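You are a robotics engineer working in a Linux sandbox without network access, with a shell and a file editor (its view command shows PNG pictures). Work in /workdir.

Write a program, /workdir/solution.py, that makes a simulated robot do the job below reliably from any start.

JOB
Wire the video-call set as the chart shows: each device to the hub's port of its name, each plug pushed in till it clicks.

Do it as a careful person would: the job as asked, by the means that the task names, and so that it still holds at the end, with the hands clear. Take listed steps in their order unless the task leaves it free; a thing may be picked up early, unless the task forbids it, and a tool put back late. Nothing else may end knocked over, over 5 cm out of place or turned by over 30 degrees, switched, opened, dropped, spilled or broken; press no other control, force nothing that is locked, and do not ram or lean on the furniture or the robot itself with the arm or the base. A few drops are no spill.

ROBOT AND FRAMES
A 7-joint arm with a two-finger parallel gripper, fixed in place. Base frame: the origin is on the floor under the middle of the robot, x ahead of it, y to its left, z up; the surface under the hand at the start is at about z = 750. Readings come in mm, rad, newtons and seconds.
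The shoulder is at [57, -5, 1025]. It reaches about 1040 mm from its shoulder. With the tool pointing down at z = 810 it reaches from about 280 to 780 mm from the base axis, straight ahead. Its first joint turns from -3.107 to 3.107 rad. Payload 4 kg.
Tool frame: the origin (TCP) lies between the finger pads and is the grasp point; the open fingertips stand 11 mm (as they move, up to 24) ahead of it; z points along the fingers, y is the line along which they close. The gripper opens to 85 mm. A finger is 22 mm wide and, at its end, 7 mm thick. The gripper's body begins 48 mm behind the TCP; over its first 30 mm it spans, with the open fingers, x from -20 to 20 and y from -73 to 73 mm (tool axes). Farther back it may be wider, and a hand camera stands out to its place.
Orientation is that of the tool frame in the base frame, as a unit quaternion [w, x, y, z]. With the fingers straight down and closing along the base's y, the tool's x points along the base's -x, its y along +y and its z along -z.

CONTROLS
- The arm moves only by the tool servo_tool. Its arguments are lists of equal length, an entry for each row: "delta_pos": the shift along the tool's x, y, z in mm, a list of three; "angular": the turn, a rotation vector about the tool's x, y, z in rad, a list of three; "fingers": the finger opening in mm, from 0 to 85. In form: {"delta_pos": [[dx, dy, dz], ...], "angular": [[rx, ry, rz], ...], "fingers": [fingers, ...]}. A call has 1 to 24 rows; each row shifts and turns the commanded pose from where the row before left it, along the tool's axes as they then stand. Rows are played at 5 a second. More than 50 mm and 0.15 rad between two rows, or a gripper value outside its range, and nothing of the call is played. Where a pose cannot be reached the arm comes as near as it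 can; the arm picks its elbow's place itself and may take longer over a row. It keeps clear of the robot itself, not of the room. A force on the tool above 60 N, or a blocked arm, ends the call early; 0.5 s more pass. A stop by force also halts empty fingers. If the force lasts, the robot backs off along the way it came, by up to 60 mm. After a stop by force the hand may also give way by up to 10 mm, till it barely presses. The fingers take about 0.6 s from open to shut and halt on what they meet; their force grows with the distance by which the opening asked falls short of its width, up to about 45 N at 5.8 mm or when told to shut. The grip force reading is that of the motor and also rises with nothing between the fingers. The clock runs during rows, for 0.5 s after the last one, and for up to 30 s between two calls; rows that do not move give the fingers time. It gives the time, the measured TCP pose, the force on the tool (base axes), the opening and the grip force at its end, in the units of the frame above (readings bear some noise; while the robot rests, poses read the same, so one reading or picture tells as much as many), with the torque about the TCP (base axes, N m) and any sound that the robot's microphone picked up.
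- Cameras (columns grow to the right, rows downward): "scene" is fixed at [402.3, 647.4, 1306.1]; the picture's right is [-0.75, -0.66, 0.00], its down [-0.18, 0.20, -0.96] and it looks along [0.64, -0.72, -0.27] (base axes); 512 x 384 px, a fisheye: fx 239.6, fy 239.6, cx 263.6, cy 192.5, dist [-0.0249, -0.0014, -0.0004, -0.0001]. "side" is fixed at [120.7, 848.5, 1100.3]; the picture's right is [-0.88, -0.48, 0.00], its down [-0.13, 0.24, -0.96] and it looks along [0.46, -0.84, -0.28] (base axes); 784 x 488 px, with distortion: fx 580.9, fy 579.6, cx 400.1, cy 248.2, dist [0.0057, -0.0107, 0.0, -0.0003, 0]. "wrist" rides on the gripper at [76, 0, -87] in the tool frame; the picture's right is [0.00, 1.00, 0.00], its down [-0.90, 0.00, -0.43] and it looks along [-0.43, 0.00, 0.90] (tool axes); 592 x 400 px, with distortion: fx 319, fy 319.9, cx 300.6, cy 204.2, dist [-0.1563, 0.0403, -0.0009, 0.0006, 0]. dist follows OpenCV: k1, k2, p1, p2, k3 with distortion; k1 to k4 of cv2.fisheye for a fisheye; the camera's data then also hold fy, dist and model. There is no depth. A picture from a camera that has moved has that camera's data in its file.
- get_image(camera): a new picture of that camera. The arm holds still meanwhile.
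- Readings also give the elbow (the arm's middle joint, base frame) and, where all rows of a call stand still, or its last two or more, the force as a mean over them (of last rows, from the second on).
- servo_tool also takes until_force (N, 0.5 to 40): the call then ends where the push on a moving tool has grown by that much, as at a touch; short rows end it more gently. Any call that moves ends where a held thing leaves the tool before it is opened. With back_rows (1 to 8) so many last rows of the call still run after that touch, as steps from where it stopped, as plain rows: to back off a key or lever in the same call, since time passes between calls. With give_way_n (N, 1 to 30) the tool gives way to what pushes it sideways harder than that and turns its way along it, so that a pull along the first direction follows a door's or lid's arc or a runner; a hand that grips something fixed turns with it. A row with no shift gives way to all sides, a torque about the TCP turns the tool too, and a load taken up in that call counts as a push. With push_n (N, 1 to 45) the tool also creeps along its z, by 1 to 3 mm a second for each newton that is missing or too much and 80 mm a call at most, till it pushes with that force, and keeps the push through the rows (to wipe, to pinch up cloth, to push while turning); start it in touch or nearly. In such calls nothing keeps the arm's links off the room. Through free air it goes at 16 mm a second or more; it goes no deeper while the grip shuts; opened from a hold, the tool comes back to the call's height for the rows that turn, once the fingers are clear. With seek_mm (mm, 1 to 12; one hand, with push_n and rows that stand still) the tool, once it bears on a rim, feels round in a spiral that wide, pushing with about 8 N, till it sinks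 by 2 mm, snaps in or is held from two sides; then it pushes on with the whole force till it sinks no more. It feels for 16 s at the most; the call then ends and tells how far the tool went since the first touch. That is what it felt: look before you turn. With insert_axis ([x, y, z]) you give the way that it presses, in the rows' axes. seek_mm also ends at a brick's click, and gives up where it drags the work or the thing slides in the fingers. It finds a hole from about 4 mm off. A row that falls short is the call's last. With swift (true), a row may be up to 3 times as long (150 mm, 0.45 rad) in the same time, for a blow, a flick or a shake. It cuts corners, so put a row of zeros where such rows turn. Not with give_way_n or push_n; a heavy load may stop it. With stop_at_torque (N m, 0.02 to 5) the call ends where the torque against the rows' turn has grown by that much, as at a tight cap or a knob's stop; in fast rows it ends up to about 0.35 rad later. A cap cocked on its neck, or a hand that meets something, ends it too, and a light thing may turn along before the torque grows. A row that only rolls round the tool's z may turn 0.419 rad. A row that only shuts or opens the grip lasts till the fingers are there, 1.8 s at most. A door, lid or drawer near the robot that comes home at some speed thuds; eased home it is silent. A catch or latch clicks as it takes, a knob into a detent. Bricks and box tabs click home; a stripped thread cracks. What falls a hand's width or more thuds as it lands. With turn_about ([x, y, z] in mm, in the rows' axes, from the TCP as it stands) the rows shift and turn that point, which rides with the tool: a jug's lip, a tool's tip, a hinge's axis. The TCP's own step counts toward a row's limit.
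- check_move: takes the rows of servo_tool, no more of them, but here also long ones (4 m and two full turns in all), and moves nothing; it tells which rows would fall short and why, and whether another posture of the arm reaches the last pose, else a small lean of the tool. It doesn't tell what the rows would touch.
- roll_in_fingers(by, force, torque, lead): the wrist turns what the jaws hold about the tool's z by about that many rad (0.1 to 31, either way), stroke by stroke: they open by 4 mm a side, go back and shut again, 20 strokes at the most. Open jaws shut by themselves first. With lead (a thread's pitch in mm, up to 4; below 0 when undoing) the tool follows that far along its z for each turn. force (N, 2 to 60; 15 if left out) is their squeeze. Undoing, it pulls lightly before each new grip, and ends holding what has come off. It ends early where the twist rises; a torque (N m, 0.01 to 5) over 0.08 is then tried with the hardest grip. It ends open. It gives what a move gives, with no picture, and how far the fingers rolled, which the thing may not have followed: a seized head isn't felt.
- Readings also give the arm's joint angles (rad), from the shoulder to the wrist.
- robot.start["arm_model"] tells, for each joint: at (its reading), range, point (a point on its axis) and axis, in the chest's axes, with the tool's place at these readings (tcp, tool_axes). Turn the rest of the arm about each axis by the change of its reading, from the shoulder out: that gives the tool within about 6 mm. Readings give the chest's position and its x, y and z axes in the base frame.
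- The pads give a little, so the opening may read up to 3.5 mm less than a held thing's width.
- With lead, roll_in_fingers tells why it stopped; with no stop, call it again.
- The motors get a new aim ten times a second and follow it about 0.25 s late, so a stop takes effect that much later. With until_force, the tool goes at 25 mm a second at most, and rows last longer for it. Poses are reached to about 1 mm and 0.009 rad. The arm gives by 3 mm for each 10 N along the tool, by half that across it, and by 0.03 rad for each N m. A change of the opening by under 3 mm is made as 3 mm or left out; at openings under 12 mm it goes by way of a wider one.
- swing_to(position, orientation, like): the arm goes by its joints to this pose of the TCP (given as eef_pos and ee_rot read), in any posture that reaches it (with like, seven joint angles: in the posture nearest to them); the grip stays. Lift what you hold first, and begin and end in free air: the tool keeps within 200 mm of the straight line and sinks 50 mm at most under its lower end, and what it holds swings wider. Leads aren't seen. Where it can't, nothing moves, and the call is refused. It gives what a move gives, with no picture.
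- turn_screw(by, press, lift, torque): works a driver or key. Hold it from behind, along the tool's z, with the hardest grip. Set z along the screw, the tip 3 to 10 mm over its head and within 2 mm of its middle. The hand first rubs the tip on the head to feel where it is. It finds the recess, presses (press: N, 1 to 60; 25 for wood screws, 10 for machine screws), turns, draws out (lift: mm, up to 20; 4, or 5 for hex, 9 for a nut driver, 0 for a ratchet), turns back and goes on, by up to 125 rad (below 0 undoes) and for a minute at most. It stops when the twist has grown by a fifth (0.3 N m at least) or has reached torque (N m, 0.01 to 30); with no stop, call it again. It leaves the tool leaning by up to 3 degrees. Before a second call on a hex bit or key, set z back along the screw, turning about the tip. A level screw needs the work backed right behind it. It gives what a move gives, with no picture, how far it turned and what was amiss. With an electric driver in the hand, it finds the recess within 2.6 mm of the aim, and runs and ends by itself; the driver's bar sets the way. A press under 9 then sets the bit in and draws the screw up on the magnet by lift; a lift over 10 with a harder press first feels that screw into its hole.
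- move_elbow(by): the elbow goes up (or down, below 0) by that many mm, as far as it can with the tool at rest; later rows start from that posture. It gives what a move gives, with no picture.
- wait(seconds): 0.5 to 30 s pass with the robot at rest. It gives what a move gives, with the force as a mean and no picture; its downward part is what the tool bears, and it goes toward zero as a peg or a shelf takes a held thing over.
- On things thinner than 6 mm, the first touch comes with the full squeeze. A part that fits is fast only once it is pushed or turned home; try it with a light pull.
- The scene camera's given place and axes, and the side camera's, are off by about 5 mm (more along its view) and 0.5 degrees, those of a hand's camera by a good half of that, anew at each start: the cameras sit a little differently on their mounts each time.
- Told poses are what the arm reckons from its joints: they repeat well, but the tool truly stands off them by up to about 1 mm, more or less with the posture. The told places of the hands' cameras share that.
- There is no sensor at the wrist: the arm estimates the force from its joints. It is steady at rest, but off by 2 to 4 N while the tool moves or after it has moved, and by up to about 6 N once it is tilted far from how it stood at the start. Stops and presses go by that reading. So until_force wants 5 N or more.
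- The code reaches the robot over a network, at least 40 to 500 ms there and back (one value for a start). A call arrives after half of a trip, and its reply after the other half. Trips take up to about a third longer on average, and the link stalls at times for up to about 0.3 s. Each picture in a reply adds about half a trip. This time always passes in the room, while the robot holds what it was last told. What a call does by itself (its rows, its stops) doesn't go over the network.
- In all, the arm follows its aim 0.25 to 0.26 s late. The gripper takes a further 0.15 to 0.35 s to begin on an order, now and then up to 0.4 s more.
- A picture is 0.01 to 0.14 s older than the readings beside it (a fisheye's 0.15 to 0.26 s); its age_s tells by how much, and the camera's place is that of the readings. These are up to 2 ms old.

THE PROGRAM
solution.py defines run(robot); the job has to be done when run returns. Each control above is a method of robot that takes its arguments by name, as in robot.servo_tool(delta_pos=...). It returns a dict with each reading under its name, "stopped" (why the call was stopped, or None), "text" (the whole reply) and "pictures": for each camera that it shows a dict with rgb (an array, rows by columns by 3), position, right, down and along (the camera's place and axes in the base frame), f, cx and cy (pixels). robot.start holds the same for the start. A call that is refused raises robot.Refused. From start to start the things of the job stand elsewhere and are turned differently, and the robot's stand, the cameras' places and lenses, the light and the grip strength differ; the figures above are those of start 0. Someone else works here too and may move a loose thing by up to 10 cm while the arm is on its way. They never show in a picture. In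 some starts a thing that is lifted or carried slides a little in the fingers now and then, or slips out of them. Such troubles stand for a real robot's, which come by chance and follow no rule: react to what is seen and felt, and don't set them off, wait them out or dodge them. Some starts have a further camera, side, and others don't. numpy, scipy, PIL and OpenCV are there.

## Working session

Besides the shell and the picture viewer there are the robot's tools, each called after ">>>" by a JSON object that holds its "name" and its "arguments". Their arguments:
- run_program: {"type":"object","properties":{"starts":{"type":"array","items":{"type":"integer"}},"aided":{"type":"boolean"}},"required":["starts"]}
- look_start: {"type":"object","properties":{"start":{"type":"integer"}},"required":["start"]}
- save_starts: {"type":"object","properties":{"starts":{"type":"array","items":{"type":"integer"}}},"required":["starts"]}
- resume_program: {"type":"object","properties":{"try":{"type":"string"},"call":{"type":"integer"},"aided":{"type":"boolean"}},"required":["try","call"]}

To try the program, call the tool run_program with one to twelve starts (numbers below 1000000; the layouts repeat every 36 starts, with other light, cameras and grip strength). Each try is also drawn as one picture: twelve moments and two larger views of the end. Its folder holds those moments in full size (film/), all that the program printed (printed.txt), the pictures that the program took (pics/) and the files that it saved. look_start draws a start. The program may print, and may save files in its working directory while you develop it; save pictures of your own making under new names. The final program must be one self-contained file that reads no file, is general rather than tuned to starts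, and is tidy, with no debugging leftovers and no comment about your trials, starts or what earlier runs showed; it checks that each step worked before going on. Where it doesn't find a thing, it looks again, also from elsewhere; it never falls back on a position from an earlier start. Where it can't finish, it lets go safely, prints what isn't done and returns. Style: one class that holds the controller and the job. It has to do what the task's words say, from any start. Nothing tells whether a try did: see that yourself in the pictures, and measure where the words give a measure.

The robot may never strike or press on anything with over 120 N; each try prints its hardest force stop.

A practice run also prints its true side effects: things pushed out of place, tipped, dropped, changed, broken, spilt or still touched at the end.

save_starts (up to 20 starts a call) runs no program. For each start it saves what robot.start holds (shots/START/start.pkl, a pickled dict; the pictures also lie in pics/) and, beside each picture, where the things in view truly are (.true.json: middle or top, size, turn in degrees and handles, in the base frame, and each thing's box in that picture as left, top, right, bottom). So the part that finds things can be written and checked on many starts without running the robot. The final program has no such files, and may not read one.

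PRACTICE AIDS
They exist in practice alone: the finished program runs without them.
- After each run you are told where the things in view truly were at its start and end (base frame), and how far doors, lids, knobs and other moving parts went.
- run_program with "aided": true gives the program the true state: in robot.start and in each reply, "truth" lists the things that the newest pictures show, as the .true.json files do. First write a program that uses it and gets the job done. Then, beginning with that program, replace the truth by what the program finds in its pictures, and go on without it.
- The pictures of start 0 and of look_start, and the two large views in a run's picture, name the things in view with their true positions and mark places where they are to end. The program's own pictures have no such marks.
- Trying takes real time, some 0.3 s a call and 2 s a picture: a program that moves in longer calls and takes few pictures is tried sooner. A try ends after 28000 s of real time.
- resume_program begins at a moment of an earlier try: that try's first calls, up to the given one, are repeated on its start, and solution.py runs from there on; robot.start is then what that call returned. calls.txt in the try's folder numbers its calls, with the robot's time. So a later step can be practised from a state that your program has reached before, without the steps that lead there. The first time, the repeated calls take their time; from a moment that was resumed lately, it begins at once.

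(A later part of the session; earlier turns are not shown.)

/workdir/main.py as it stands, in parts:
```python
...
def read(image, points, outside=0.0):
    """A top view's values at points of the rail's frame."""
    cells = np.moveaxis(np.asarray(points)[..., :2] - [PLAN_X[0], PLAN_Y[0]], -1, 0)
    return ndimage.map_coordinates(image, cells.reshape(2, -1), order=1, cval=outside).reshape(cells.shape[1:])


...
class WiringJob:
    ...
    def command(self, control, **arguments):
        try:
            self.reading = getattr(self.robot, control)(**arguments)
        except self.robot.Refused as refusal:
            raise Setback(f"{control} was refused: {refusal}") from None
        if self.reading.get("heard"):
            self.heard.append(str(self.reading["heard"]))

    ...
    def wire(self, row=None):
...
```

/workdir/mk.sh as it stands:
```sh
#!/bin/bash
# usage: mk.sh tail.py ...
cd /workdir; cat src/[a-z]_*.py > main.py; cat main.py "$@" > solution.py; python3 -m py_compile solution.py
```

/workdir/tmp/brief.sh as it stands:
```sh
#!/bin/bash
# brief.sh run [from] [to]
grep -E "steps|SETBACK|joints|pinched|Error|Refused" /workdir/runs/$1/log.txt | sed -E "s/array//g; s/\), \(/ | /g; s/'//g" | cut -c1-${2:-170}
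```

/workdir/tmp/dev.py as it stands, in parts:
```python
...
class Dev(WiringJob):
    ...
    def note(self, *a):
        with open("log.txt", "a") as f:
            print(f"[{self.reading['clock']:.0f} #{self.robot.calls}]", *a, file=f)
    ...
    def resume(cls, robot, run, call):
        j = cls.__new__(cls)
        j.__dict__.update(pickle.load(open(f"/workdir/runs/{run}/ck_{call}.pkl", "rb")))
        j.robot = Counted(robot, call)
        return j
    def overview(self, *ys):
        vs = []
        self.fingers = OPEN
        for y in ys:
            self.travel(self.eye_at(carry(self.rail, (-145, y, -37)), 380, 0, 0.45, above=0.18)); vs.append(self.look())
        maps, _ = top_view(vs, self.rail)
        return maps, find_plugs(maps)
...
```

>>> {"name": "run_program", "arguments": {"starts": [0,1,2,3,4,5,6,7,8,9,10,11]}}

```text
start 0: the program ran to its end; ended at 708 s after 389 calls; force stops 0; side effects: none; picture: runs/017_start0/film.png
truly, at the start (base frame, mm): red lead middle [506.0, -22.0, 753.0]; red plug middle [588.0, 42.0, 756.0], turned -68.0 degrees; red plug middle [609.0, -10.0, 756.0], turned -68.0 degrees; blue lead middle [508.0, 245.0, 753.0]; blue plug middle [611.0, 232.0, 756.0], turned -113.0 degrees; blue plug middle [589.0, 180.0, 756.0], turned -113.0 degrees; yellow lead middle [454.0, 449.0, 752.0]; yellow plug middle [552.0, 473.0, 755.0], turned -92.0 degrees; yellow plug middle [550.0, 417.0, 755.0], turned -92.0 degrees; green lead middle [495.0, -236.0, 752.0]; green plug middle [597.0, -240.0, 755.0], turned -108.0 degrees; green plug middle [578.0, -293.0, 755.0], turned -109.0 degrees; blue lead middle [485.0, -189.0, 755.0]; blue plug middle [541.0, -108.0, 756.0], turned -54.0 degrees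; blue plug middle [582.0, -142.0, 757.0], turned -50.0 degrees; white lead middle [409.0, 308.0, 751.0]
truly, at the end (base frame, mm): red lead middle [565.0, 331.0, 770.0]; red plug middle [648.0, 444.0, 786.0], turned -89.0 degrees; red plug middle [649.0, 210.0, 786.0], turned -90.0 degrees; blue lead middle [559.0, 262.0, 767.0]; blue plug middle [648.0, 365.0, 787.0], turned -90.0 degrees; blue plug middle [648.0, 166.0, 786.0], turned -89.0 degrees; yellow lead middle [554.0, 204.0, 769.0]; yellow plug middle [646.0, 285.0, 786.0], turned -91.0 degrees; yellow plug middle [646.0, 122.0, 786.0], turned -91.0 degrees; green lead middle [554.0, -3.0, 768.0]; green plug middle [646.0, 77.0, 787.0], turned -88.0 degrees; green plug middle [646.0, -84.0, 786.0], turned -93.0 degrees; blue lead middle [559.0, -65.0, 766.0]; blue plug middle [648.0, 33.0, 786.0], turned -89.0 degrees; blue plug middle [648.0, -165.0, 786.0], turned -92.0 degrees; white lead middle [565.0, -129.0, 772.0]
home 12 rounds 20 setbacks 0

start 1: the program ran to its end; ended at 650 s after 371 calls; force stops 0; side effects: none; picture: runs/017_start1/film.png
truly, at the start (base frame, mm): red lead middle [468.0, -1.0, 753.0]; red plug middle [569.0, -5.0, 756.0], turned -109.0 degrees; red plug middle [556.0, -60.0, 756.0], turned -109.0 degrees; blue lead middle [481.0, 100.0, 754.0]; blue plug middle [595.0, 96.0, 756.0], turned -100.0 degrees; blue plug middle [556.0, 45.0, 757.0], turned -107.0 degrees; yellow lead middle [425.0, 328.0, 752.0]; yellow plug middle [507.0, 388.0, 755.0], turned -70.0 degrees; yellow plug middle [526.0, 335.0, 755.0], turned -70.0 degrees; green lead middle [389.0, -314.0, 749.0]; green plug middle [489.0, -298.0, 755.0], turned -97.0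 degrees; green plug middle [483.0, -353.0, 755.0], turned -97.0 degrees; blue lead middle [499.0, -136.0, 753.0]; blue plug middle [602.0, -128.0, 756.0], turned -101.0 degrees; blue plug middle [591.0, -183.0, 756.0], turned -101.0 degrees; white lead middle [503.0, 259.0, 753.0]
truly, at the end (base frame, mm): red lead middle [565.0, 228.0, 772.0]; red plug middle [649.0, 345.0, 786.0], turned -90.0 degrees; red plug middle [649.0, 110.0, 786.0], turned -91.0 degrees; blue lead middle [559.0, 165.0, 766.0]; blue plug middle [648.0, 265.0, 786.0], turned -89.0 degrees; blue plug middle [648.0, 66.0, 786.0], turned -90.0 degrees; yellow lead middle [554.0, 103.0, 767.0]; yellow plug middle [646.0, 185.0, 786.0], turned -89.0 degrees; yellow plug middle [646.0, 22.0, 786.0], turned -91.0 degrees; green lead middle [554.0, -104.0, 768.0]; green plug middle [646.0, -23.0, 786.0], turned -88.0 degrees; green plug middle [646.0, -184.0, 786.0], turned -92.0 degrees; blue lead middle [559.0, -165.0, 766.0]; blue plug middle [648.0, -66.0, 786.0], turned -90.0 degrees; blue plug middle [648.0, -265.0, 786.0], turned -91.0 degrees; white lead middle [565.0, -231.0, 772.0]
home 12 rounds 18 setbacks 0

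start 2: the program ran to its end; ended at 692 s after 461 calls; force stops 0; side effects: none; picture: runs/017_start2/film.png
truly, at the start (base frame, mm): red lead middle [483.0, 29.0, 753.0]; red plug middle [587.0, 22.0, 756.0], turned -109.0 degrees; red plug middle [568.0, -31.0, 756.0], turned -109.0 degrees; blue lead middle [487.0, 143.0, 753.0]; blue plug middle [588.0, 121.0, 756.0], turned -118.0 degrees; blue plug middle [562.0, 72.0, 756.0], turned -118.0 degrees; yellow lead middle [508.0, 353.0, 752.0]; yellow plug middle [587.0, 417.0, 755.0], turned -67.0 degrees; yellow plug middle [609.0, 365.0, 755.0], turned -67.0 degrees; green lead middle [490.0, -314.0, 752.0]; green plug middle [584.0, -278.0, 755.0], turned -85.0 degrees; green plug middle [589.0, -333.0, 755.0], turned -85.0 degrees; blue lead middle [430.0, -153.0, 752.0]; blue plug middle [530.0, -130.0, 756.0], turned -93.0 degrees; blue plug middle [528.0, -186.0, 756.0], turned -93.0 degrees; white lead middle [430.0, 274.0, 752.0]
truly, at the end (base frame, mm): red lead middle [564.0, 278.0, 772.0]; red plug middle [649.0, 395.0, 786.0], turned -90.0 degrees; red plug middle [649.0, 160.0, 786.0], turned -91.0 degrees; blue lead middle [559.0, 215.0, 766.0]; blue plug middle [648.0, 315.0, 786.0], turned -89.0 degrees; blue plug middle [648.0, 116.0, 786.0], turned -90.0 degrees; yellow lead middle [554.0, 153.0, 768.0]; yellow plug middle [646.0, 234.0, 786.0], turned -87.0 degrees; yellow plug middle [646.0, 72.0, 787.0], turned -92.0 degrees; green lead middle [554.0, -54.0, 768.0]; green plug middle [646.0, 27.0, 786.0], turned -88.0 degrees; green plug middle [646.0, -135.0, 787.0], turned -92.0 degrees; blue lead middle [558.0, -115.0, 766.0]; blue plug middle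 [648.0, -16.0, 786.0], turned -89.0 degrees; blue plug middle [648.0, -214.0, 786.0], turned -92.0 degrees; white lead middle [564.0, -178.0, 772.0]
home 12 rounds 23 setbacks 2

start 3: the program ran to its end; ended at 687 s after 392 calls; force stops 0; side effects: none; picture: runs/017_start3/film.png
truly, at the start (base frame, mm): red lead middle [378.0, -45.0, 753.0]; red plug middle [479.0, -66.0, 756.0], turned -117.0 degrees; red plug middle [454.0, -115.0, 756.0], turned -117.0 degrees; blue lead middle [348.0, 53.0, 754.0]; blue plug middle [454.0, 69.0, 756.0], turned -93.0 degrees; blue plug middle [441.0, 13.0, 757.0], turned -98.0 degrees; yellow lead middle [354.0, 350.0, 752.0]; yellow plug middle [455.0, 353.0, 755.0], turned -104.0 degrees; yellow plug middle [441.0, 298.0, 755.0], turned -104.0 degrees; green lead middle [408.0, -292.0, 753.0]; green plug middle [509.0, -300.0, 755.0], turned -111.0 degrees; green plug middle [490.0, -356.0, 755.0], turned -110.0 degrees; blue lead middle [396.0, -223.0, 754.0]; blue plug middle [483.0, -168.0, 756.0], turned -70.0 degrees; blue plug middle [500.0, -222.0, 756.0], turned -78.0 degrees; white lead middle [385.0, 251.0, 753.0]
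truly, at the end (base frame, mm): red lead middle [464.0, 228.0, 772.0]; red plug middle [549.0, 345.0, 786.0], turned -90.0 degrees; red plug middle [548.0, 110.0, 786.0], turned -91.0 degrees; blue lead middle [459.0, 166.0, 766.0]; blue plug middle [548.0, 265.0, 786.0], turned -89.0 degrees; blue plug middle [548.0, 66.0, 786.0], turned -92.0 degrees; yellow lead middle [454.0, 103.0, 768.0]; yellow plug middle [545.0, 184.0, 787.0], turned -89.0 degrees; yellow plug middle [546.0, 22.0, 787.0], turned -92.0 degrees; green lead middle [453.0, -106.0, 770.0]; green plug middle [546.0, -23.0, 786.0], turned -87.0 degrees; green plug middle [546.0, -185.0, 786.0], turned -92.0 degrees; blue lead middle [458.0, -168.0, 769.0]; blue plug middle [548.0, -67.0, 786.0], turned -89.0 degrees; blue plug middle [548.0, -264.0, 786.0], turned -92.0 degrees; white lead middle [463.0, -229.0, 775.0]
home 12 rounds 20 setbacks 0

start 4: the program ran to its end; ended at 376 s after 245 calls; force stops 0; side effects: none; picture: runs/017_start4/film.png
truly, at the start (base frame, mm): red lead middle [374.0, 141.0, 753.0]; red plug middle [478.0, 138.0, 756.0], turned -107.0 degrees; red plug middle [461.0, 85.0, 756.0], turned -107.0 degrees; blue lead middle [394.0, 251.0, 753.0]; blue plug middle [496.0, 241.0, 756.0], turned -112.0 degrees; blue plug middle [476.0, 188.0, 756.0], turned -112.0 degrees; yellow lead middle [396.0, 396.0, 754.0]; yellow plug middle [454.0, 479.0, 755.0], turned -53.0 degrees; yellow plug middle [490.0, 435.0, 755.0], turned -51.0 degrees; green lead middle [367.0, -237.0, 752.0]; green plug middle [442.0, -169.0, 755.0], turned -64.0 degrees; green plug middle [467.0, -220.0, 755.0], turned -64.0 degrees; blue lead middle [413.0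, -27.0, 753.0]; blue plug middle [500.0, 28.0, 756.0], turned -74.0 degrees; blue plug middle [516.0, -26.0, 756.0], turned -74.0 degrees; white lead middle [394.0, 378.0, 753.0]
truly, at the end (base frame, mm): red lead middle [354.0, 197.0, 757.0]; red plug middle [417.0, 229.0, 756.0], turned -100.0 degrees; red plug middle [455.0, 239.0, 758.0], turned -58.0 degrees; blue lead middle [458.0, 316.0, 769.0]; blue plug middle [549.0, 415.0, 786.0], turned -90.0 degrees; blue plug middle [548.0, 216.0, 786.0], turned -91.0 degrees; yellow lead middle [396.0, 396.0, 754.0]; yellow plug middle [454.0, 479.0, 755.0], turned -53.0 degrees; yellow plug middle [490.0, 435.0, 755.0], turned -51.0 degrees; green lead middle [453.0, 49.0, 770.0]; green plug middle [546.0, 128.0, 787.0], turned -90.0 degrees; green plug middle [546.0, -34.0, 786.0], turned -93.0 degrees; blue lead middle [459.0, -16.0, 767.0]; blue plug middle [548.0, 83.0, 786.0], turned -89.0 degrees; blue plug middle [548.0, -115.0, 786.0], turned -90.0 degrees; white lead middle [394.0, 378.0, 753.0]
lution.py", line 1288, in wire
    self.checkpoint(row)
    ~~~~~~~~~~~~~~~^^^^^
  File "solution.py", line 1323, in checkpoint
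    raise RuntimeError("too many rounds")
RuntimeError: too many rounds

home 6 rounds 37 setbacks 28

start 5: the program ran to its end; ended at 733 s after 431 calls; force stops 0; side effects: none; picture: runs/017_start5/film.png
truly, at the start (base frame, mm): red lead middle [498.0, 215.0, 753.0]; red plug middle [601.0, 202.0, 756.0], turned -114.0 degrees; red plug middle [579.0, 150.0, 756.0], turned -113.0 degrees; blue lead middle [497.0, 258.0, 755.0]; blue plug middle [591.0, 312.0, 756.0], turned -75.0 degrees; blue plug middle [596.0, 252.0, 757.0], turned -75.0 degrees; yellow lead middle [510.0, 587.0, 752.0]; yellow plug middle [611.0, 593.0, 755.0], turned -103.0 degrees; yellow plug middle [598.0, 538.0, 755.0], turned -103.0 degrees; green lead middle [496.0, -128.0, 752.0]; green plug middle [597.0, -138.0, 755.0], turned -110.0 degrees; green plug middle [576.0, -190.0, 755.0], turned -112.0 degrees; blue lead middle [443.0, -47.0, 754.0]; blue plug middle [538.0, 5.0, 756.0], turned -75.0 degrees; blue plug middle [543.0, -53.0, 757.0], turned -75.0 degrees; white lead middle [514.0, 447.0, 753.0]
truly, at the end (base frame, mm): red lead middle [565.0, 428.0, 772.0]; red plug middle [649.0, 545.0, 786.0], turned -90.0 degrees; red plug middle [649.0, 310.0, 786.0], turned -91.0 degrees; blue lead middle [559.0, 364.0, 767.0]; blue plug middle [648.0, 464.0, 786.0], turned -88.0 degrees; blue plug middle [648.0, 266.0, 786.0], turned -91.0 degrees; yellow lead middle [554.0, 303.0, 768.0]; yellow plug middle [646.0, 384.0, 786.0], turned -88.0 degrees; yellow plug middle [646.0, 222.0, 786.0], turned -92.0 degrees; green lead middle [554.0, 97.0, 767.0]; green plug middle [646.0, 177.0, 786.0], turned -89.0 degrees; green plug middle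 [646.0, 15.0, 786.0], turned -92.0 degrees; blue lead middle [559.0, 35.0, 766.0]; blue plug middle [648.0, 134.0, 786.0], turned -90.0 degrees; blue plug middle [648.0, -65.0, 786.0], turned -92.0 degrees; white lead middle [564.0, -28.0, 771.0]
home 12 rounds 21 setbacks 0

start 6: the program ran to its end; ended at 773 s after 401 calls; force stops 0; side effects: none; picture: runs/017_start6/film.png
truly, at the start (base frame, mm): red lead middle [499.0, 0.0, 753.0]; red plug middle [592.0, 46.0, 756.0], turned -80.0 degrees; red plug middle [602.0, -10.0, 756.0], turned -80.0 degrees; blue lead middle [503.0, 136.0, 753.0]; blue plug middle [602.0, 166.0, 756.0], turned -89.0 degrees; blue plug middle [603.0, 110.0, 756.0], turned -89.0 degrees; yellow lead middle [506.0, 416.0, 752.0]; yellow plug middle [607.0, 410.0, 755.0], turned -110.0 degrees; yellow plug middle [588.0, 357.0, 755.0], turned -110.0 degrees; green lead middle [473.0, -337.0, 752.0]; green plug middle [539.0, -260.0, 755.0], turned -57.0 degrees; green plug middle [570.0, -307.0, 755.0], turned -57.0 degrees; blue lead middle [422.0, -110.0, 752.0]; blue plug middle [524.0, -94.0, 756.0], turned -97.0 degrees; blue plug middle [517.0, -149.0, 756.0], turned -97.0 degrees; white lead middle [496.0, 261.0, 753.0]
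truly, at the end (base frame, mm): red lead middle [564.0, 278.0, 772.0]; red plug middle [649.0, 395.0, 786.0], turned -90.0 degrees; red plug middle [648.0, 160.0, 786.0], turned -92.0 degrees; blue lead middle [559.0, 215.0, 766.0]; blue plug middle [648.0, 314.0, 786.0], turned -89.0 degrees; blue plug middle [648.0, 116.0, 786.0], turned -92.0 degrees; yellow lead middle [554.0, 152.0, 768.0]; yellow plug middle [646.0, 234.0, 786.0], turned -88.0 degrees; yellow plug middle [646.0, 72.0, 787.0], turned -91.0 degrees; green lead middle [554.0, -54.0, 768.0]; green plug middle [646.0, 27.0, 787.0], turned -88.0 degrees; green plug middle [646.0, -135.0, 786.0], turned -91.0 degrees; blue lead middle [559.0, -115.0, 767.0]; blue plug middle [648.0, -16.0, 786.0], turned -91.0 degrees; blue plug middle [648.0, -215.0, 786.0], turned -91.0 degrees; white lead middle [565.0, -178.0, 772.0]
home 12 rounds 21 setbacks 0

start 7: the program ran to its end; ended at 659 s after 397 calls; force stops 0; side effects: none; picture: runs/017_start7/film.png
truly, at the start (base frame, mm): red lead middle [418.0, 51.0, 753.0]; red plug middle [520.0, 35.0, 756.0], turned -114.0 degrees; red plug middle [497.0, -16.0, 756.0], turned -114.0 degrees; blue lead middle [461.0, 185.0, 753.0]; blue plug middle [564.0, 189.0, 756.0], turned -104.0 degrees; blue plug middle [551.0, 134.0, 756.0], turned -104.0 degrees; yellow lead middle [404.0, 417.0, 752.0]; yellow plug middle [504.0, 435.0, 755.0], turned -96.0 degrees; yellow plug middle [498.0, 379.0, 755.0], turned -96.0 degrees; green lead middle [384.0, -250.0, 752.0]; green plug middle [485.0, -256.0, 755.0], turned -110.0 degrees; green plug middle [467.0, -308.0, 755.0], turned -109.0 degrees; blue lead middle [453.0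, -218.0, 757.0]; blue plug middle [531.0, -155.0, 756.0], turned -62.0 degrees; blue plug middle [557.0, -204.0, 756.0], turned -62.0 degrees; white lead middle [458.0, 326.0, 754.0]
truly, at the end (base frame, mm): red lead middle [514.0, 279.0, 772.0]; red plug middle [599.0, 395.0, 786.0], turned -90.0 degrees; red plug middle [599.0, 161.0, 786.0], turned -92.0 degrees; blue lead middle [509.0, 215.0, 766.0]; blue plug middle [598.0, 315.0, 786.0], turned -89.0 degrees; blue plug middle [598.0, 116.0, 786.0], turned -90.0 degrees; yellow lead middle [504.0, 152.0, 768.0]; yellow plug middle [596.0, 235.0, 786.0], turned -88.0 degrees; yellow plug middle [596.0, 72.0, 787.0], turned -91.0 degrees; green lead middle [504.0, -54.0, 769.0]; green plug middle [596.0, 27.0, 787.0], turned -88.0 degrees; green plug middle [596.0, -135.0, 787.0], turned -91.0 degrees; blue lead middle [508.0, -112.0, 768.0]; blue plug middle [598.0, -16.0, 786.0], turned -90.0 degrees; blue plug middle [598.0, -214.0, 786.0], turned -92.0 degrees; white lead middle [512.0, -179.0, 773.0]
home 12 rounds 20 setbacks 0

start 8: the program ran to its end; ended at 950 s after 487 calls; force stops 0; side effects: none; picture: runs/017_start8/film.png
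truly, at the start (base frame, mm): red lead middle [492.0, 50.0, 753.0]; red plug middle [579.0, 106.0, 756.0], turned -73.0 degrees; red plug middle [596.0, 53.0, 756.0], turned -73.0 degrees; blue lead middle [459.0, 264.0, 753.0]; blue plug middle [563.0, 241.0, 756.0], turned -123.0 degrees; blue plug middle [532.0, 194.0, 756.0], turned -123.0 degrees; yellow lead middle [448.0, 574.0, 752.0]; yellow plug middle [545.0, 544.0, 755.0], turned -123.0 degrees; yellow plug middle [514.0, 497.0, 755.0], turned -123.0 degrees; green lead middle [498.0, -145.0, 754.0]; green plug middle [599.0, -137.0, 755.0], turned -101.0 degrees; green plug middle [587.0, -191.0, 755.0], turned -103.0 degrees; blue lead middle [482.0, -64.0, 753.0]; blue plug middle [572.0, -14.0, 756.0], turned -77.0 degrees; blue plug middle [584.0, -68.0, 756.0], turned -77.0 degrees; white lead middle [415.0, 368.0, 752.0]
truly, at the end (base frame, mm): red lead middle [564.0, 378.0, 773.0]; red plug middle [649.0, 495.0, 786.0], turned -90.0 degrees; red plug middle [648.0, 260.0, 786.0], turned -91.0 degrees; blue lead middle [558.0, 312.0, 766.0]; blue plug middle [648.0, 415.0, 786.0], turned -89.0 degrees; blue plug middle [648.0, 217.0, 786.0], turned -91.0 degrees; yellow lead middle [554.0, 253.0, 767.0]; yellow plug middle [646.0, 335.0, 787.0], turned -89.0 degrees; yellow plug middle [646.0, 172.0, 786.0], turned -90.0 degrees; green lead middle [555.0, 54.0, 768.0]; green plug middle [646.0, 128.0, 786.0], turned -89.0 degrees; green plug middle [646.0, -35.0, 786.0], turned -89.0 degrees; blue lead middle [559.0, -14.0, 766.0]; blue plug middle [648.0, 84.0, 786.0], turned -91.0 degrees; blue plug middle [648.0, -114.0, 786.0], turned -92.0 degrees; white lead middle [564.0, -75.0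, 775.0]
home 12 rounds 28 setbacks 0

start 9: the program ran to its end; ended at 981 s after 479 calls; force stops 0; side effects: none; picture: runs/017_start9/film.png
truly, at the start (base frame, mm): red lead middle [513.0, -6.0, 753.0]; red plug middle [615.0, 15.0, 756.0], turned -97.0 degrees; red plug middle [609.0, -41.0, 756.0], turned -93.0 degrees; blue lead middle [465.0, 94.0, 753.0]; blue plug middle [569.0, 111.0, 756.0], turned -92.0 degrees; blue plug middle [558.0, 76.0, 756.0], turned -85.0 degrees; yellow lead middle [449.0, 379.0, 754.0]; yellow plug middle [554.0, 399.0, 755.0], turned -92.0 degrees; yellow plug middle [538.0, 338.0, 756.0], turned -96.0 degrees; green lead middle [387.0, -287.0, 748.0]; green plug middle [477.0, -242.0, 756.0], turned -79.0 degrees; green plug middle [488.0, -298.0, 755.0], turned -80.0 degrees; blue lead middle [469.0, -209.0, 753.0]; blue plug middle [545.0, -138.0, 756.0], turned -63.0 degrees; blue plug middle [570.0, -188.0, 756.0], turned -62.0 degrees; white lead middle [457.0, 273.0, 753.0]
truly, at the end (base frame, mm): red lead middle [565.0, 278.0, 772.0]; red plug middle [649.0, 395.0, 786.0], turned -90.0 degrees; red plug middle [649.0, 160.0, 786.0], turned -91.0 degrees; blue lead middle [559.0, 215.0, 766.0]; blue plug middle [648.0, 314.0, 786.0], turned -89.0 degrees; blue plug middle [648.0, 116.0, 786.0], turned -92.0 degrees; yellow lead middle [554.0, 152.0, 768.0]; yellow plug middle [646.0, 234.0, 786.0], turned -88.0 degrees; yellow plug middle [646.0, 72.0, 787.0], turned -90.0 degrees; green lead middle [553.0, -53.0, 767.0]; green plug middle [646.0, 27.0, 786.0], turned -87.0 degrees; green plug middle [645.0, -134.0, 786.0], turned -93.0 degrees; blue lead middle [558.0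, -113.0, 769.0]; blue plug middle [648.0, -16.0, 786.0], turned -90.0 degrees; blue plug middle [648.0, -215.0, 786.0], turned -91.0 degrees; white lead middle [564.0, -176.0, 773.0]
home 12 rounds 24 setbacks 2

start 10: the program ran to its end; ended at 298 s after 225 calls; force stops 0; side effects: none; picture: runs/017_start10/film.png
truly, at the start (base frame, mm): red lead middle [447.0, 147.0, 754.0]; red plug middle [548.0, 175.0, 756.0], turned -90.0 degrees; red plug middle [546.0, 119.0, 756.0], turned -90.0 degrees; blue lead middle [464.0, 258.0, 753.0]; blue plug middle [550.0, 315.0, 756.0], turned -72.0 degrees; blue plug middle [567.0, 261.0, 756.0], turned -72.0 degrees; yellow lead middle [423.0, 531.0, 754.0]; yellow plug middle [509.0, 586.0, 755.0], turned -72.0 degrees; yellow plug middle [525.0, 532.0, 756.0], turned -75.0 degrees; green lead middle [436.0, -143.0, 752.0]; green plug middle [537.0, -131.0, 755.0], turned -99.0 degrees; green plug middle [527.0, -186.0, 755.0], turned -99.0 degrees; blue lead middle [405.0, 70.0, 753.0]; blue plug middle [506.0, 46.0, 756.0], turned -119.0 degrees; blue plug middle [479.0, -3.0, 756.0], turned -119.0 degrees; white lead middle [469.0, 485.0, 753.0]
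truly, at the end (base frame, mm): red lead middle [447.0, 147.0, 753.0]; red plug middle [548.0, 175.0, 756.0], turned -90.0 degrees; red plug middle [546.0, 118.0, 756.0], turned -90.0 degrees; blue lead middle [509.0, 365.0, 766.0]; blue plug middle [599.0, 465.0, 786.0], turned -89.0 degrees; blue plug middle [598.0, 266.0, 786.0], turned -91.0 degrees; yellow lead middle [504.0, 304.0, 770.0]; yellow plug middle [596.0, 385.0, 787.0], turned -91.0 degrees; yellow plug middle [596.0, 222.0, 787.0], turned -91.0 degrees; green lead middle [436.0, -143.0, 752.0]; green plug middle [537.0, -131.0, 755.0], turned -99.0 degrees; green plug middle [527.0, -186.0, 755.0], turned -99.0 degrees; blue lead middle [509.0, 35.0, 767.0]; blue plug middle [598.0, 134.0, 787.0], turned -91.0 degrees; blue plug middle [598.0, -65.0, 786.0], turned -91.0 degrees; white lead middle [469.0, 485.0, 753.0]
lution.py", line 1288, in wire
    self.checkpoint(row)
    ~~~~~~~~~~~~~~~^^^^^
  File "solution.py", line 1323, in checkpoint
    raise RuntimeError("too many rounds")
RuntimeError: too many rounds

home 6 rounds 37 setbacks 29

start 11: the program ran to its end; ended at 635 s after 408 calls; force stops 0; side effects: none; picture: runs/017_start11/film.png
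truly, at the start (base frame, mm): red lead middle [420.0, 146.0, 754.0]; red plug middle [513.0, 174.0, 756.0], turned -91.0 degrees; red plug middle [528.0, 108.0, 756.0], turned -98.0 degrees; blue lead middle [454.0, 257.0, 753.0]; blue plug middle [559.0, 274.0, 756.0], turned -93.0 degrees; blue plug middle [545.0, 221.0, 756.0], turned -95.0 degrees; yellow lead middle [459.0, 518.0, 752.0]; yellow plug middle [534.0, 586.0, 755.0], turned -64.0 degrees; yellow plug middle [559.0, 535.0, 755.0], turned -64.0 degrees; green lead middle [371.0, -113.0, 752.0]; green plug middle [472.0, -107.0, 755.0], turned -103.0 degrees; green plug middle [460.0, -162.0, 755.0], turned -103.0 degrees; blue lead middle [384.0, 49.0, 752.0]; blue plug middle [488.0, 51.0, 756.0], turned -105.0 degrees; blue plug middle [473.0, -3.0, 756.0], turned -105.0 degrees; white lead middle [427.0, 382.0, 753.0]
truly, at the end (base frame, mm): red lead middle [400.0, 181.0, 753.0]; red plug middle [448.0, 298.0, 756.0], turned -28.0 degrees; red plug middle [484.0, 213.0, 756.0], turned -43.0 degrees; blue lead middle [510.0, 366.0, 765.0]; blue plug middle [599.0, 465.0, 786.0], turned -90.0 degrees; blue plug middle [598.0, 266.0, 786.0], turned -91.0 degrees; yellow lead middle [504.0, 302.0, 770.0]; yellow plug middle [596.0, 384.0, 786.0], turned -89.0 degrees; yellow plug middle [596.0, 222.0, 787.0], turned -90.0 degrees; green lead middle [504.0, 96.0, 768.0]; green plug middle [596.0, 177.0, 787.0], turned -88.0 degrees; green plug middle [596.0, 16.0, 786.0], turned -92.0 degrees; blue lead middle [509.0, 34.0, 766.0]; blue plug middle [598.0, 133.0, 786.0], turned -90.0 degrees; blue plug middle [598.0, -65.0, 786.0], turned -91.0 degrees; white lead middle [515.0, -28.0, 773.0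]
lution.py", line 1288, in wire
    self.checkpoint(row)
    ~~~~~~~~~~~~~~~^^^^^
  File "solution.py", line 1323, in checkpoint
    raise RuntimeError("too many rounds")
RuntimeError: too many rounds

home 10 rounds 37 setbacks 20
```

```bash
cd /workdir; for s in 4 10 11; do echo == $s; grep SETBACK runs/017_start$s/log.txt | sed -E 's/^\[[^]]*\] //' | sort | uniq -c; grep -m1 -B14 -A6 SETBACK runs/017_start$s/log.txt | grep -v " scene " | cut -c1-210; done
```

```text
== 4
     28 SETBACK the arm was held up on its way
[271 #160] take blue [-82. 136.] 0.32 tilt 0.6 moved [-0.5  0.5] 1.3 share 0.94
[274 #162] gap 14.8 45.8 [ 0.02  0.   -1.03] [ 0.808  1.219  0.489  0.006 -0.004  0.   ]
[278 #165] in hand [ 0.243 -1.012 -0.    -0.    -0.     0.006] 0.77 free [ 0.367 -0.029 -1.505 -0.    -0.051  0.005] 0.79 rail [-0.212  0.059  0.169 -0.    -0.    -0.   ] 93
[281 #167] probe 0.3 1 tip [ 6.6 -1.1  0.4] F [-2.9 -1.9  1.1]
[283 #168]   push [ 6.  -0.2  1.2] tip [ 8.9 -0.9  0.4] F [-9.  -2.8  1.9] rot [ 0.001 -0.004 -0.002] 14.8 []
[284 #169]   push [10.  -0.6  2.2] tip [11.5 -1.1  0.1] F [-10.8  -2.7   1.3] rot [ 0.003 -0.009 -0.003] 14.8 []
[286 #170]   push [14.  -0.9  3. ] tip [13.8 -1.   0.5] F [-11.8  -2.2  -1. ] rot [-0.001 -0.013 -0.004] 14.8 ['snap']
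[290 #174] seat blue 265.0 0.2 0.89
[290 #174] checkpoint [-265.0, -185.0, -66.0, -22.0, 66.0, 265.0]
[300 #182] joints [1.147, -0.298, 1.559, 1.929, 0.227, 0.997, 0.342]
[300 #182] steps [(9.1, 'carry', 'red', 'SPEAKER'), (10.3, 'tug', 'red', None), (11.1, 'tug', 'yellow', None), (12.5, 'tug', 'white', None)] (-2.5, array([-77.5, 172.5]), -0.3, True)
[305 #184] pinch red [-243.    4.] shift [-0.  0.] 0.87
[310 #187] pinched 3.2 46.0 [ 0.15 -1.06  4.17]
[316 #188] SETBACK the arm was held up on its way
[322 #191] checkpoint [-265.0, -185.0, -66.0, -22.0, 66.0, 265.0]
[325 #192] SETBACK the arm was held up on its way
[326 #193] checkpoint [-265.0, -185.0, -66.0, -22.0, 66.0, 265.0]
[327 #194] SETBACK the arm was held up on its way
[328 #195] checkpoint [-265.0, -185.0, -66.0, -22.0, 66.0, 265.0]
[329 #196] SETBACK the arm was held up on its way
== 10
     29 SETBACK the arm was held up on its way
[214 #145] joints [1.838, -0.311, 1.447, 1.96, 0.468, 1.025, -0.571]
[214 #145] steps [(0.0, 'plug', 'blue', 'MIC 2'), (1.2, 'tug', 'blue', 'MIC 2')] None
[217 #147] take blue [ -96. -162.] 0.61 tilt 0.6 moved [-0.5 -1. ] 1.3 share 0.94
[220 #149] gap 15.2 41.7 [-0.17 -0.04 -1.36] [-0.034  0.234  0.079  0.001  0.003  0.005]
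[225 #152] in hand [-1.561 -0.113 -0.     0.    -0.     0.02 ] 0.82 free [ 0.487  0.032 -1.513  0.001 -0.073 -0.002] 0.79 rail [-0.35  -0.946 -0.963 -0.001 -0.    -0.001] 151
[229 #154] probe 0.3 1 tip [3.  0.2 0.8] F [ 2.1 -0.4  0.1]
[230 #155]   push [ 6.  -0.   1.1] tip [5.3 0.5 0.8] F [-5.9 -2.  -0.6] rot [-0.002 -0.008 -0.001] 15.2 []
[232 #156]   push [10.  -0.3  1.7] tip [5.9 0.6 0.8] F [-11.   -4.2  -0.2] rot [-0.    -0.015 -0.   ] 15.2 []
[233 #157]   push [14.  -0.8  2.4] tip [7.4 0.4 0.7] F [-14.1  -3.4   1.1] rot [ 0.    -0.019 -0.002] 15.2 []
[234 #158]   push [18.  -1.2  3.3] tip [7.6 0.5 0.7] F [-20.8  -3.7   2.6] rot [ 0.001 -0.027 -0.004] 14.7 []
[236 #159]   push [22.  -1.6  4.3] tip [11.7  0.6  0.5] F [-20.1  -1.8   0.5] rot [ 0.002 -0.027 -0.006] 14.7 ['snap']
[239 #163] seat blue -66.0 0.5 0.8
[239 #163] checkpoint [-265.0, -66.0, 22.0, 66.0, 185.0, 265.0]
[247 #168] SETBACK the arm was held up on its way
[248 #169] checkpoint [-265.0, -66.0, 22.0, 66.0, 185.0, 265.0]
[249 #170] SETBACK the arm was held up on its way
[250 #171] checkpoint [-265.0, -66.0, 22.0, 66.0, 185.0, 265.0]
[251 #172] SETBACK the arm was held up on its way
[252 #173] checkpoint [-265.0, -66.0, 22.0, 66.0, 185.0, 265.0]
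[253 #174] SETBACK the arm was held up on its way
== 11
     20 SETBACK the arm was held up on its way
[141 #82] steps [(4.3, 'plug', 'green', 'PANEL'), (6.9, 'carry', 'green', 'PANEL')] None
[144 #84] take green [ -68. -200.] -0.06 tilt 0.6 moved [-0.5  0. ] 1.29 share 0.92
[147 #86] gap 15.9 38.8 [ 0.06 -0.19  0.19] [-1.094 -0.225 -0.037 -0.002  0.003 -0.002]
[150 #89] in hand [ 1.804 -0.336  0.     0.     0.     0.027] 0.82 free [-0.382 -0.045  1.187  0.001  0.119  0.005] 0.84 rail [ 0.089 -0.111  0.158  0.    -0.    -0.   ] 119
[154 #91] probe 0.3 1 tip [ 3.9  0.  -0.2] F [-0.9 -0.2  0.3]
[155 #92]   push [ 6.  -0.   1.1] tip [ 4.3  0.2 -0.3] F [-9.1  1.4  0.8] rot [ 0.001 -0.001 -0.002] 15.9 []
[156 #93]   push [10.   0.1  1.9] tip [ 5.7  0.6 -0.3] F [-12.8   1.3   1.4] rot [ 0.002 -0.006 -0.001] 15.9 []
[158 #94]   push [14.   0.3  2.8] tip [ 9.5  0.7 -0.4] F [-14.6   1.6   1.1] rot [ 0.002 -0.006 -0.001] 15.9 ['snap']
[162 #98] seat green -185.0 0.3 0.92
[162 #98] checkpoint [-265.0, -185.0, -66.0]
[164 #100] joints [0.044, 0.059, -0.279, 1.895, 0.117, 0.958, -0.368]
[164 #100] steps [(0.0, 'plug', 'green', 'PANEL'), (1.7, 'tug', 'green', 'PANEL')] None
[168 #102] take green [ -66. -118.] 0.11 tilt 0.6 moved [0.5 0. ] 1.29 share 0.92
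[171 #104] SETBACK the arm was held up on its way
[172 #105] checkpoint [-265.0, -185.0, -66.0]
[182 #113] joints [0.92, 0.852, -0.469, 0.703, 0.579, 1.552, -1.211]
[182 #113] steps [(1.7, 'tug', 'green', 'PANEL'), (4.7, 'carry', 'blue', 'MIC 1'), (4.8, 'carry', 'white', 'POWER'), (5.3, 'plug', 'blue', 'MIC 1'), (7.9, 'carry', 'red', 'SPEAKER'), (8.3, 'carry', 'yellow', 'C
[188 #115] pinch green [-106. -121.] shift [-0.  -0.5] 0.94
[193 #118] pinched 2.4 38.7 [ 0.66 -0.19  2.52]
```

```bash
cd /workdir && for s in 2 9; do echo == $s; grep -B4 SETBACK runs/017_start$s/log.txt | grep -v " scene " | cut -c1-200; done; grep -h unw runs/017_*/log.txt | grep -v "#1\]" | cut -c1-120
```

```text
== 2
[314 #203] steps [(2.8, 'plug', 'white', 'POWER'), (5.2, 'plug', 'white', 'POWER'), (6.0, 'carry', 'white', 'POWER')] None
[317 #205] take white [-104. -360.] -0.14 tilt 0.6 moved [-1.5  1.5] 1.23 share 0.9
[321 #207] gap 12.8 44.1 [ 0.33 -1.37 -1.16] [-0.588 -0.094  0.327  0.002 -0.001  0.   ]
[324 #210] in hand [-0.467  0.369 -0.    -0.    -0.    -0.086] 0.39 free [ 0.738  0.181 -0.86   0.    -0.146 -0.021] 0.39 rail [ 0.183  0.164 -0.129 -0.    -0.    -0.   ] 61
[324 #210] SETBACK the white plug has moved in the fingers
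--
[445 #292] steps [(2.8, 'plug', 'white', 'POWER'), (4.4, 'carry', 'red', 'SPEAKER'), (4.5, 'carry', 'white', 'POWER'), (5.2, 'plug', 'white', 'POWER'), (10.1, 'tug', 'white', None), (10.5, 'tug', 'red
[449 #294] take white [-105. -358.] -0.03 tilt 0.6 moved [-1.   0.5] 1.22 share 0.88
[452 #296] gap 12.8 44.3 [ 0.55 -0.29  0.19] [-0.661 -0.441 -0.47  -0.002 -0.001 -0.004]
[456 #299] in hand [-0.164 -0.53  -0.     0.    -0.    -0.009] 0.38 free [ 0.703 -0.263 -1.709  0.    -0.107  0.019] 0.37 rail [ 0.287 -0.068 -0.037  0.    -0.    -0.   ] 60
[456 #299] SETBACK the white plug has moved in the fingers
== 9
[282 #131] probe 1.5 1 tip [-0.9  1.  -0.2] F [-1.   0.4 -0.9]
[287 #134] probe -1 1 tip [-0.9 -1.7  0.8] F [-1.   0.8  1. ]
[292 #137] probe 0.3 5 tip [-1.   0.4  4.7] F [-0.9  0.9 -0.6]
[297 #140] probe 0.3 -3 tip [-0.9  0.7 -3.6] F [-1.3  0.6 -2.4]
[298 #141] SETBACK the plug doesn't find the port
--
[663 #319] steps [(4.0, 'plug', 'blue', 'MIC 2'), (4.1, 'carry', 'blue', 'MIC 2'), (5.0, 'carry', 'white', 'POWER'), (10.1, 'tug', 'blue', None), (10.6, 'tug', 'white', None)] None
[670 #321] take blue [ -92. -236.] 0.43 tilt 0.6 moved [ 0.  -1.5] 1.3 share 0.93
[675 #323] gap 14.8 32.6 [-2.23 -1.35  0.75] [ 0.055  0.143  0.275 -0.002  0.001  0.007]
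[679 #325] SETBACK the arm was held up on its way
[461 #246] unwound [0.45, 0.026, 0.134, 1.836, 0.106, 0.995, -0.356]
[125 #71] unwound [0.813, 0.021, 0.51, 1.841, 0.094, 0.997, -0.346]
[236 #126] unwound [0.595, 0.023, 0.284, 1.84, 0.101, 0.991, -0.354]
[54 #28] unwound [0.421, 0.031, 0.106, 1.829, 0.103, 0.998, -0.354]
[354 #216] unwound [0.459, 0.026, 0.148, 1.834, 0.099, 0.995, -0.356]
[50 #28] unwound [0.377, 0.028, 0.058, 1.833, 0.11, 0.995, -0.37]
[274 #159] unwound [0.632, 0.028, 0.321, 1.834, 0.099, 1.0, -0.353]
[332 #185] unwound [0.398, 0.03, 0.084, 1.829, 0.11, 1.0, -0.36]
[463 #254] unwound [0.396, 0.026, 0.08, 1.834, 0.105, 0.991, -0.356]
[267 #158] unwound [0.581, 0.024, 0.272, 1.838, 0.098, 0.993, -0.351]
[599 #348] unwound [0.419, 0.031, 0.106, 1.829, 0.099, 1.0, -0.356]
[93 #46] unwound [0.693, 0.023, 0.382, 1.838, 0.101, 0.997, -0.358]
[146 #71] unwound [0.265, 0.033, -0.051, 1.827, 0.108, 0.997, -0.363]
[516 #260] unwound [0.41, 0.028, 0.096, 1.833, 0.106, 0.995, -0.363]
[151 #93] unwound [0.756, 0.019, 0.45, 1.843, 0.099, 0.995, -0.356]
[296 #179] unwound [0.412, 0.03, 0.101, 1.829, 0.099, 1.0, -0.351]
[418 #244] unwound [0.367, 0.03, 0.054, 1.831, 0.103, 0.997, -0.354]
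[273 #128] unwound [0.546, 0.024, 0.232, 1.84, 0.106, 0.991, -0.363]
[134 #57] unwound [0.681, 0.021, 0.374, 1.841, 0.096, 0.991, -0.353]
```

```bash
cd /workdir && python3 - <<'EOF'
s=open('tmp/dev.py').read()
s=s.replace('''    def overview(self''','''    def command(self, control, **kw):
        super().command(control, **kw)
        r = self.reading
        if r["stopped"] or "out of reach" in r["text"]:
            txt = " / ".join(l for l in r["text"].split("\\n") if not l.startswith(("clock", "ee_rot", "chest", "moment", "elbow")))
            if "until_force" not in kw or "reach" in r["text"]:
                self.note("   STOP", repr(r["stopped"]), txt[:520])
    def overview(self''')
open('tmp/dev.py','w').write(s)
EOF
cat > tmp/res.sh <<'EOF'
#!/bin/bash
# res.sh run call rounds : build a solution that goes on from a checkpoint
cd /workdir
cat > tmp/res.py <<EOT

def run(robot):
    j = Dev.resume(robot, "$1", $2)
    j.rounds, j.limit = 0, $3
    try:
        j.wire(j.row)
    except Exception as e:
        j.note(traceback.format_exc()); print(repr(e))
    print("home", len(j.home), "rounds", j.rounds, "setbacks", open("log.txt").read().count("SETBACK"))
EOT
./mk.sh tmp/dev.py tmp/res.py
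EOF
chmod +x tmp/res.sh; tmp/res.sh 017_start10 163 2
```

```text
(no output)
```

>>> {"name": "resume_program", "arguments": {"try": "017_start10", "call": 163}}

```text
start 10: the program ran to its end; ended at 250 s after 8 calls; force stops 0; side effects: none; picture: runs/018_start10/film.png
truly, at the start (base frame, mm): red lead middle [447.0, 147.0, 754.0]; red plug middle [548.0, 175.0, 756.0], turned -90.0 degrees; red plug middle [546.0, 119.0, 756.0], turned -90.0 degrees; blue lead middle [464.0, 258.0, 753.0]; blue plug middle [550.0, 315.0, 756.0], turned -72.0 degrees; blue plug middle [567.0, 261.0, 756.0], turned -72.0 degrees; yellow lead middle [423.0, 531.0, 754.0]; yellow plug middle [509.0, 586.0, 755.0], turned -72.0 degrees; yellow plug middle [525.0, 532.0, 756.0], turned -75.0 degrees; green lead middle [436.0, -143.0, 752.0]; green plug middle [537.0, -131.0, 755.0], turned -99.0 degrees; green plug middle [527.0, -186.0, 755.0], turned -99.0 degrees; blue lead middle [405.0, 70.0, 753.0]; blue plug middle [506.0, 46.0, 756.0], turned -119.0 degrees; blue plug middle [479.0, -3.0, 756.0], turned -119.0 degrees; white lead middle [469.0, 485.0, 753.0]
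truly, at the end (base frame, mm): red lead middle [447.0, 147.0, 753.0]; red plug middle [548.0, 175.0, 756.0], turned -90.0 degrees; red plug middle [546.0, 118.0, 756.0], turned -90.0 degrees; blue lead middle [509.0, 365.0, 766.0]; blue plug middle [599.0, 465.0, 786.0], turned -89.0 degrees; blue plug middle [598.0, 266.0, 786.0], turned -91.0 degrees; yellow lead middle [504.0, 304.0, 770.0]; yellow plug middle [596.0, 385.0, 787.0], turned -91.0 degrees; yellow plug middle [596.0, 222.0, 787.0], turned -91.0 degrees; green lead middle [436.0, -143.0, 752.0]; green plug middle [537.0, -131.0, 755.0], turned -99.0 degrees; green plug middle [527.0, -186.0, 755.0], turned -99.0 degrees; blue lead middle [509.0, 35.0, 767.0]; blue plug middle [598.0, 134.0, 787.0], turned -91.0 degrees; blue plug middle [598.0, -65.0, 786.0], turned -91.0 degrees; white lead middle [469.0, 485.0, 753.0]
RuntimeError('too many rounds')
home 6 rounds 3 setbacks 2
```

```bash
cd /workdir; ls -t runs | head -2; cat runs/$(ls -t runs | head -1)/log.txt | cut -c1-600
```

```text
018_start10
017_start9
[239 #163] checkpoint [-265.0, -66.0, 22.0, 66.0, 185.0, 265.0]
[247 #168]    STOP None eef_pos: [438.5, 304.1, 1027.3] / contact_force: [0.0, 0.0, -1.1] / finger_gap: 85.1 / grip_force: 0.1 / joint angles: [3.06, -0.723, 1.634, 1.607, -2.168, -1.473, 1.649] / out of reach, approached as far as the arm can: row 7 (row 7: joint 1 at its end (1 is at the shoulder); short by 10.0 mm and 0.0 rad) / joints allow a turn about the tool's z of: [4.712, -1.396]
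[247 #168] SETBACK the arm was held up on its way
[248 #169] checkpoint [-265.0, -66.0, 22.0, 66.0, 185.0, 265.0]
[249 #170]    STOP None eef_pos: [426.7, 305.3, 1075.6] / contact_force: [0.1, -0.9, -1.3] / finger_gap: 85.1 / grip_force: 0.0 / joint angles: [3.063, -0.668, 1.581, 1.511, -2.224, -1.574, 1.696] / out of reach, approached as far as the arm can: row 2 (row 2: joint 1 at its end (1 is at the shoulder); short by 40.0 mm and 0.0 rad) / joints allow a turn about the tool's z of: [4.712, -1.396]
[249 #170] SETBACK the arm was held up on its way
[250 #171] checkpoint [-265.0, -66.0, 22.0, 66.0, 185.0, 265.0]
[250 #171] Traceback (most recent call last):
  File "solution.py", line 1365, in run
    j.wire(j.row)
    ~~~~~~^^^^^^^
  File "solution.py", line 1288, in wire
    self.checkpoint(row)
    ~~~~~~~~~~~~~~~^^^^^
  File "solution.py", line 1323, in checkpoint
    raise RuntimeError("too many rounds")
RuntimeError: too many rounds
```

```bash
cd /workdir && tmp/brief.sh 017_start11 150 | sed -n '28,64p'; grep -E "checkpoint" runs/017_start9/log.txt | grep -E "#31[0-9]"; tmp/res.sh 017_start11 98 1
```

```text
[345 #215] joints [0.803, 0.951, -0.983, 0.698, -2.14, -1.674, 1.799]
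[354 #216] steps [(4.0, carry, blue, MIC 1 | 4.2, carry, yellow, CAMERA | 4.6, carry, red, SPEAKER | 4.7, plug, blue, MIC 1 | 10.1, tug, blue, None | 
[364 #221] pinched 3.3 39.0 [ 1.29 -0.23  1.79]
[381 #228] joints [0.965, 0.408, 0.127, 1.435, 0.147, 1.141, -0.902]
[381 #228] steps [(4.0, plug, blue, MIC 1 | 5.5, carry, blue, MIC 1)] None
[387 #232] SETBACK the arm was held up on its way
[398 #241] joints [0.134, 0.096, 0.654, 1.874, -0.216, 0.983, 0.613]
[398 #241] steps [(4.0, plug, blue, MIC 1 | 4.1, plug, blue, MIC 1 | 5.3, carry, yellow, CAMERA | 5.4, carry, red, SPEAKER | 5.5, carry, blue, MIC 1 |
[423 #259] joints [1.307, 0.447, 0.651, 1.456, -0.105, 1.129, -0.695]
[423 #259] steps [(0.0, plug, blue, MIC 1 | 1.2, tug, blue, MIC 1)] None
[485 #304] joints [0.667, 0.178, 1.314, 1.885, -0.368, 1.031, 0.787]
[485 #304] steps [(4.0, carry, yellow, CAMERA | 4.7, carry, red, SPEAKER | 10.4, tug, yellow, None | 10.6, tug, red, None)] (-0.0, ([-70. , 157.5]), 0
[495 #309] pinched 3.3 38.5 [0.45 1.4  2.27]
[514 #316] joints [1.595, 0.504, 1.239, 1.613, -0.401, 1.138, -0.318]
[514 #316] steps [(2.2, plug, yellow, CAMERA | 2.5, plug, yellow, CAMERA | 6.4, carry, yellow, CAMERA)] None
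[536 #333] joints [1.59, 0.489, 1.225, 1.625, -0.391, 1.119, -0.325]
[536 #333] steps [(0.0, plug, yellow, CAMERA | 1.6, tug, yellow, CAMERA)] None
[574 #361] joints [1.478, -0.29, 1.702, 1.887, 0.269, 0.983, 0.14]
[574 #361] steps [(4.5, carry, red, SPEAKER | 10.9, tug, red, None)] (0.0, ([-122.5,  315. ]), 0.0, True)
[584 #366] pinched 3.3 38.6 [-0.28 -0.67  3.45]
[589 #367] SETBACK the arm was held up on its way
[604 #375] SETBACK the arm was held up on its way
[606 #377] SETBACK the arm was held up on its way
[608 #379] SETBACK the arm was held up on its way
[610 #381] SETBACK the arm was held up on its way
[612 #383] SETBACK the arm was held up on its way
[614 #385] SETBACK the arm was held up on its way
[616 #387] SETBACK the arm was held up on its way
[618 #389] SETBACK the arm was held up on its way
[619 #391] SETBACK the arm was held up on its way
[621 #393] SETBACK the arm was held up on its way
[623 #395] SETBACK the arm was held up on its way
[625 #397] SETBACK the arm was held up on its way
[626 #399] SETBACK the arm was held up on its way
[628 #401] SETBACK the arm was held up on its way
[630 #403] SETBACK the arm was held up on its way
[632 #405] SETBACK the arm was held up on its way
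[649 #311] checkpoint [-185.0, -22.0, 22.0, 66.0, 110.0, 185.0, 265.0, 345.0]
```

>>> {"name": "resume_program", "arguments": {"try": "017_start11", "call": 98}}

```text
start 11: the program ran to its end; ended at 179 s after 11 calls; force stops 0; side effects: none; picture: runs/019_start11/film.png
truly, at the start (base frame, mm): red lead middle [420.0, 146.0, 754.0]; red plug middle [513.0, 174.0, 756.0], turned -91.0 degrees; red plug middle [528.0, 108.0, 756.0], turned -98.0 degrees; blue lead middle [454.0, 257.0, 753.0]; blue plug middle [559.0, 274.0, 756.0], turned -93.0 degrees; blue plug middle [545.0, 221.0, 756.0], turned -95.0 degrees; yellow lead middle [459.0, 518.0, 752.0]; yellow plug middle [534.0, 586.0, 755.0], turned -64.0 degrees; yellow plug middle [559.0, 535.0, 755.0], turned -64.0 degrees; green lead middle [371.0, -113.0, 752.0]; green plug middle [472.0, -107.0, 755.0], turned -103.0 degrees; green plug middle [460.0, -162.0, 755.0], turned -103.0 degrees; blue lead middle [384.0, 49.0, 752.0]; blue plug middle [488.0, 51.0, 756.0], turned -105.0 degrees; blue plug middle [473.0, -3.0, 756.0], turned -105.0 degrees; white lead middle [427.0, 382.0, 753.0]
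truly, at the end (base frame, mm): red lead middle [421.0, 145.0, 753.0]; red plug middle [513.0, 174.0, 756.0], turned -91.0 degrees; red plug middle [528.0, 108.0, 756.0], turned -98.0 degrees; blue lead middle [454.0, 257.0, 753.0]; blue plug middle [559.0, 274.0, 756.0], turned -93.0 degrees; blue plug middle [545.0, 221.0, 756.0], turned -95.0 degrees; yellow lead middle [459.0, 518.0, 752.0]; yellow plug middle [534.0, 586.0, 755.0], turned -64.0 degrees; yellow plug middle [559.0, 535.0, 755.0], turned -64.0 degrees; green lead middle [479.0, -6.0, 763.0]; green plug middle [531.0, 60.0, 756.0], turned -58.0 degrees; green plug middle [596.0, 15.0, 786.0], turned -90.0 degrees; blue lead middle [509.0, 34.0, 766.0]; blue plug middle [598.0, 134.0, 786.0], turned -90.0 degrees; blue plug middle [598.0, -65.0, 786.0], turned -91.0 degrees; white lead middle [427.0, 382.0, 753.0]
RuntimeError('too many rounds')
home 3 rounds 2 setbacks 0
```

```bash
cd /workdir; head -9 runs/$(ls -t runs | head -1)/log.txt | grep -v " scene " | cut -c1-600
```

```text
[162 #98] checkpoint [-265.0, -185.0, -66.0]
[164 #100] joints [0.058, 0.054, -0.262, 1.902, 0.115, 0.949, -0.368]
[164 #100] steps [(1.7, 'tug', 'green', 'PANEL')] (3, array([ -80., -140.]), 0.5)
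[168 #102] pinch green [-106. -122.] shift [0.  0.5] 0.95
[172 #105] pinched 2.4 38.8 [0.51 0.   3.21]
[175 #106] carried 2.4 [1.05 0.22 0.83]
[179 #109] checkpoint [-265.0, -185.0, -66.0]
[179 #109] Traceback (most recent call last):
```

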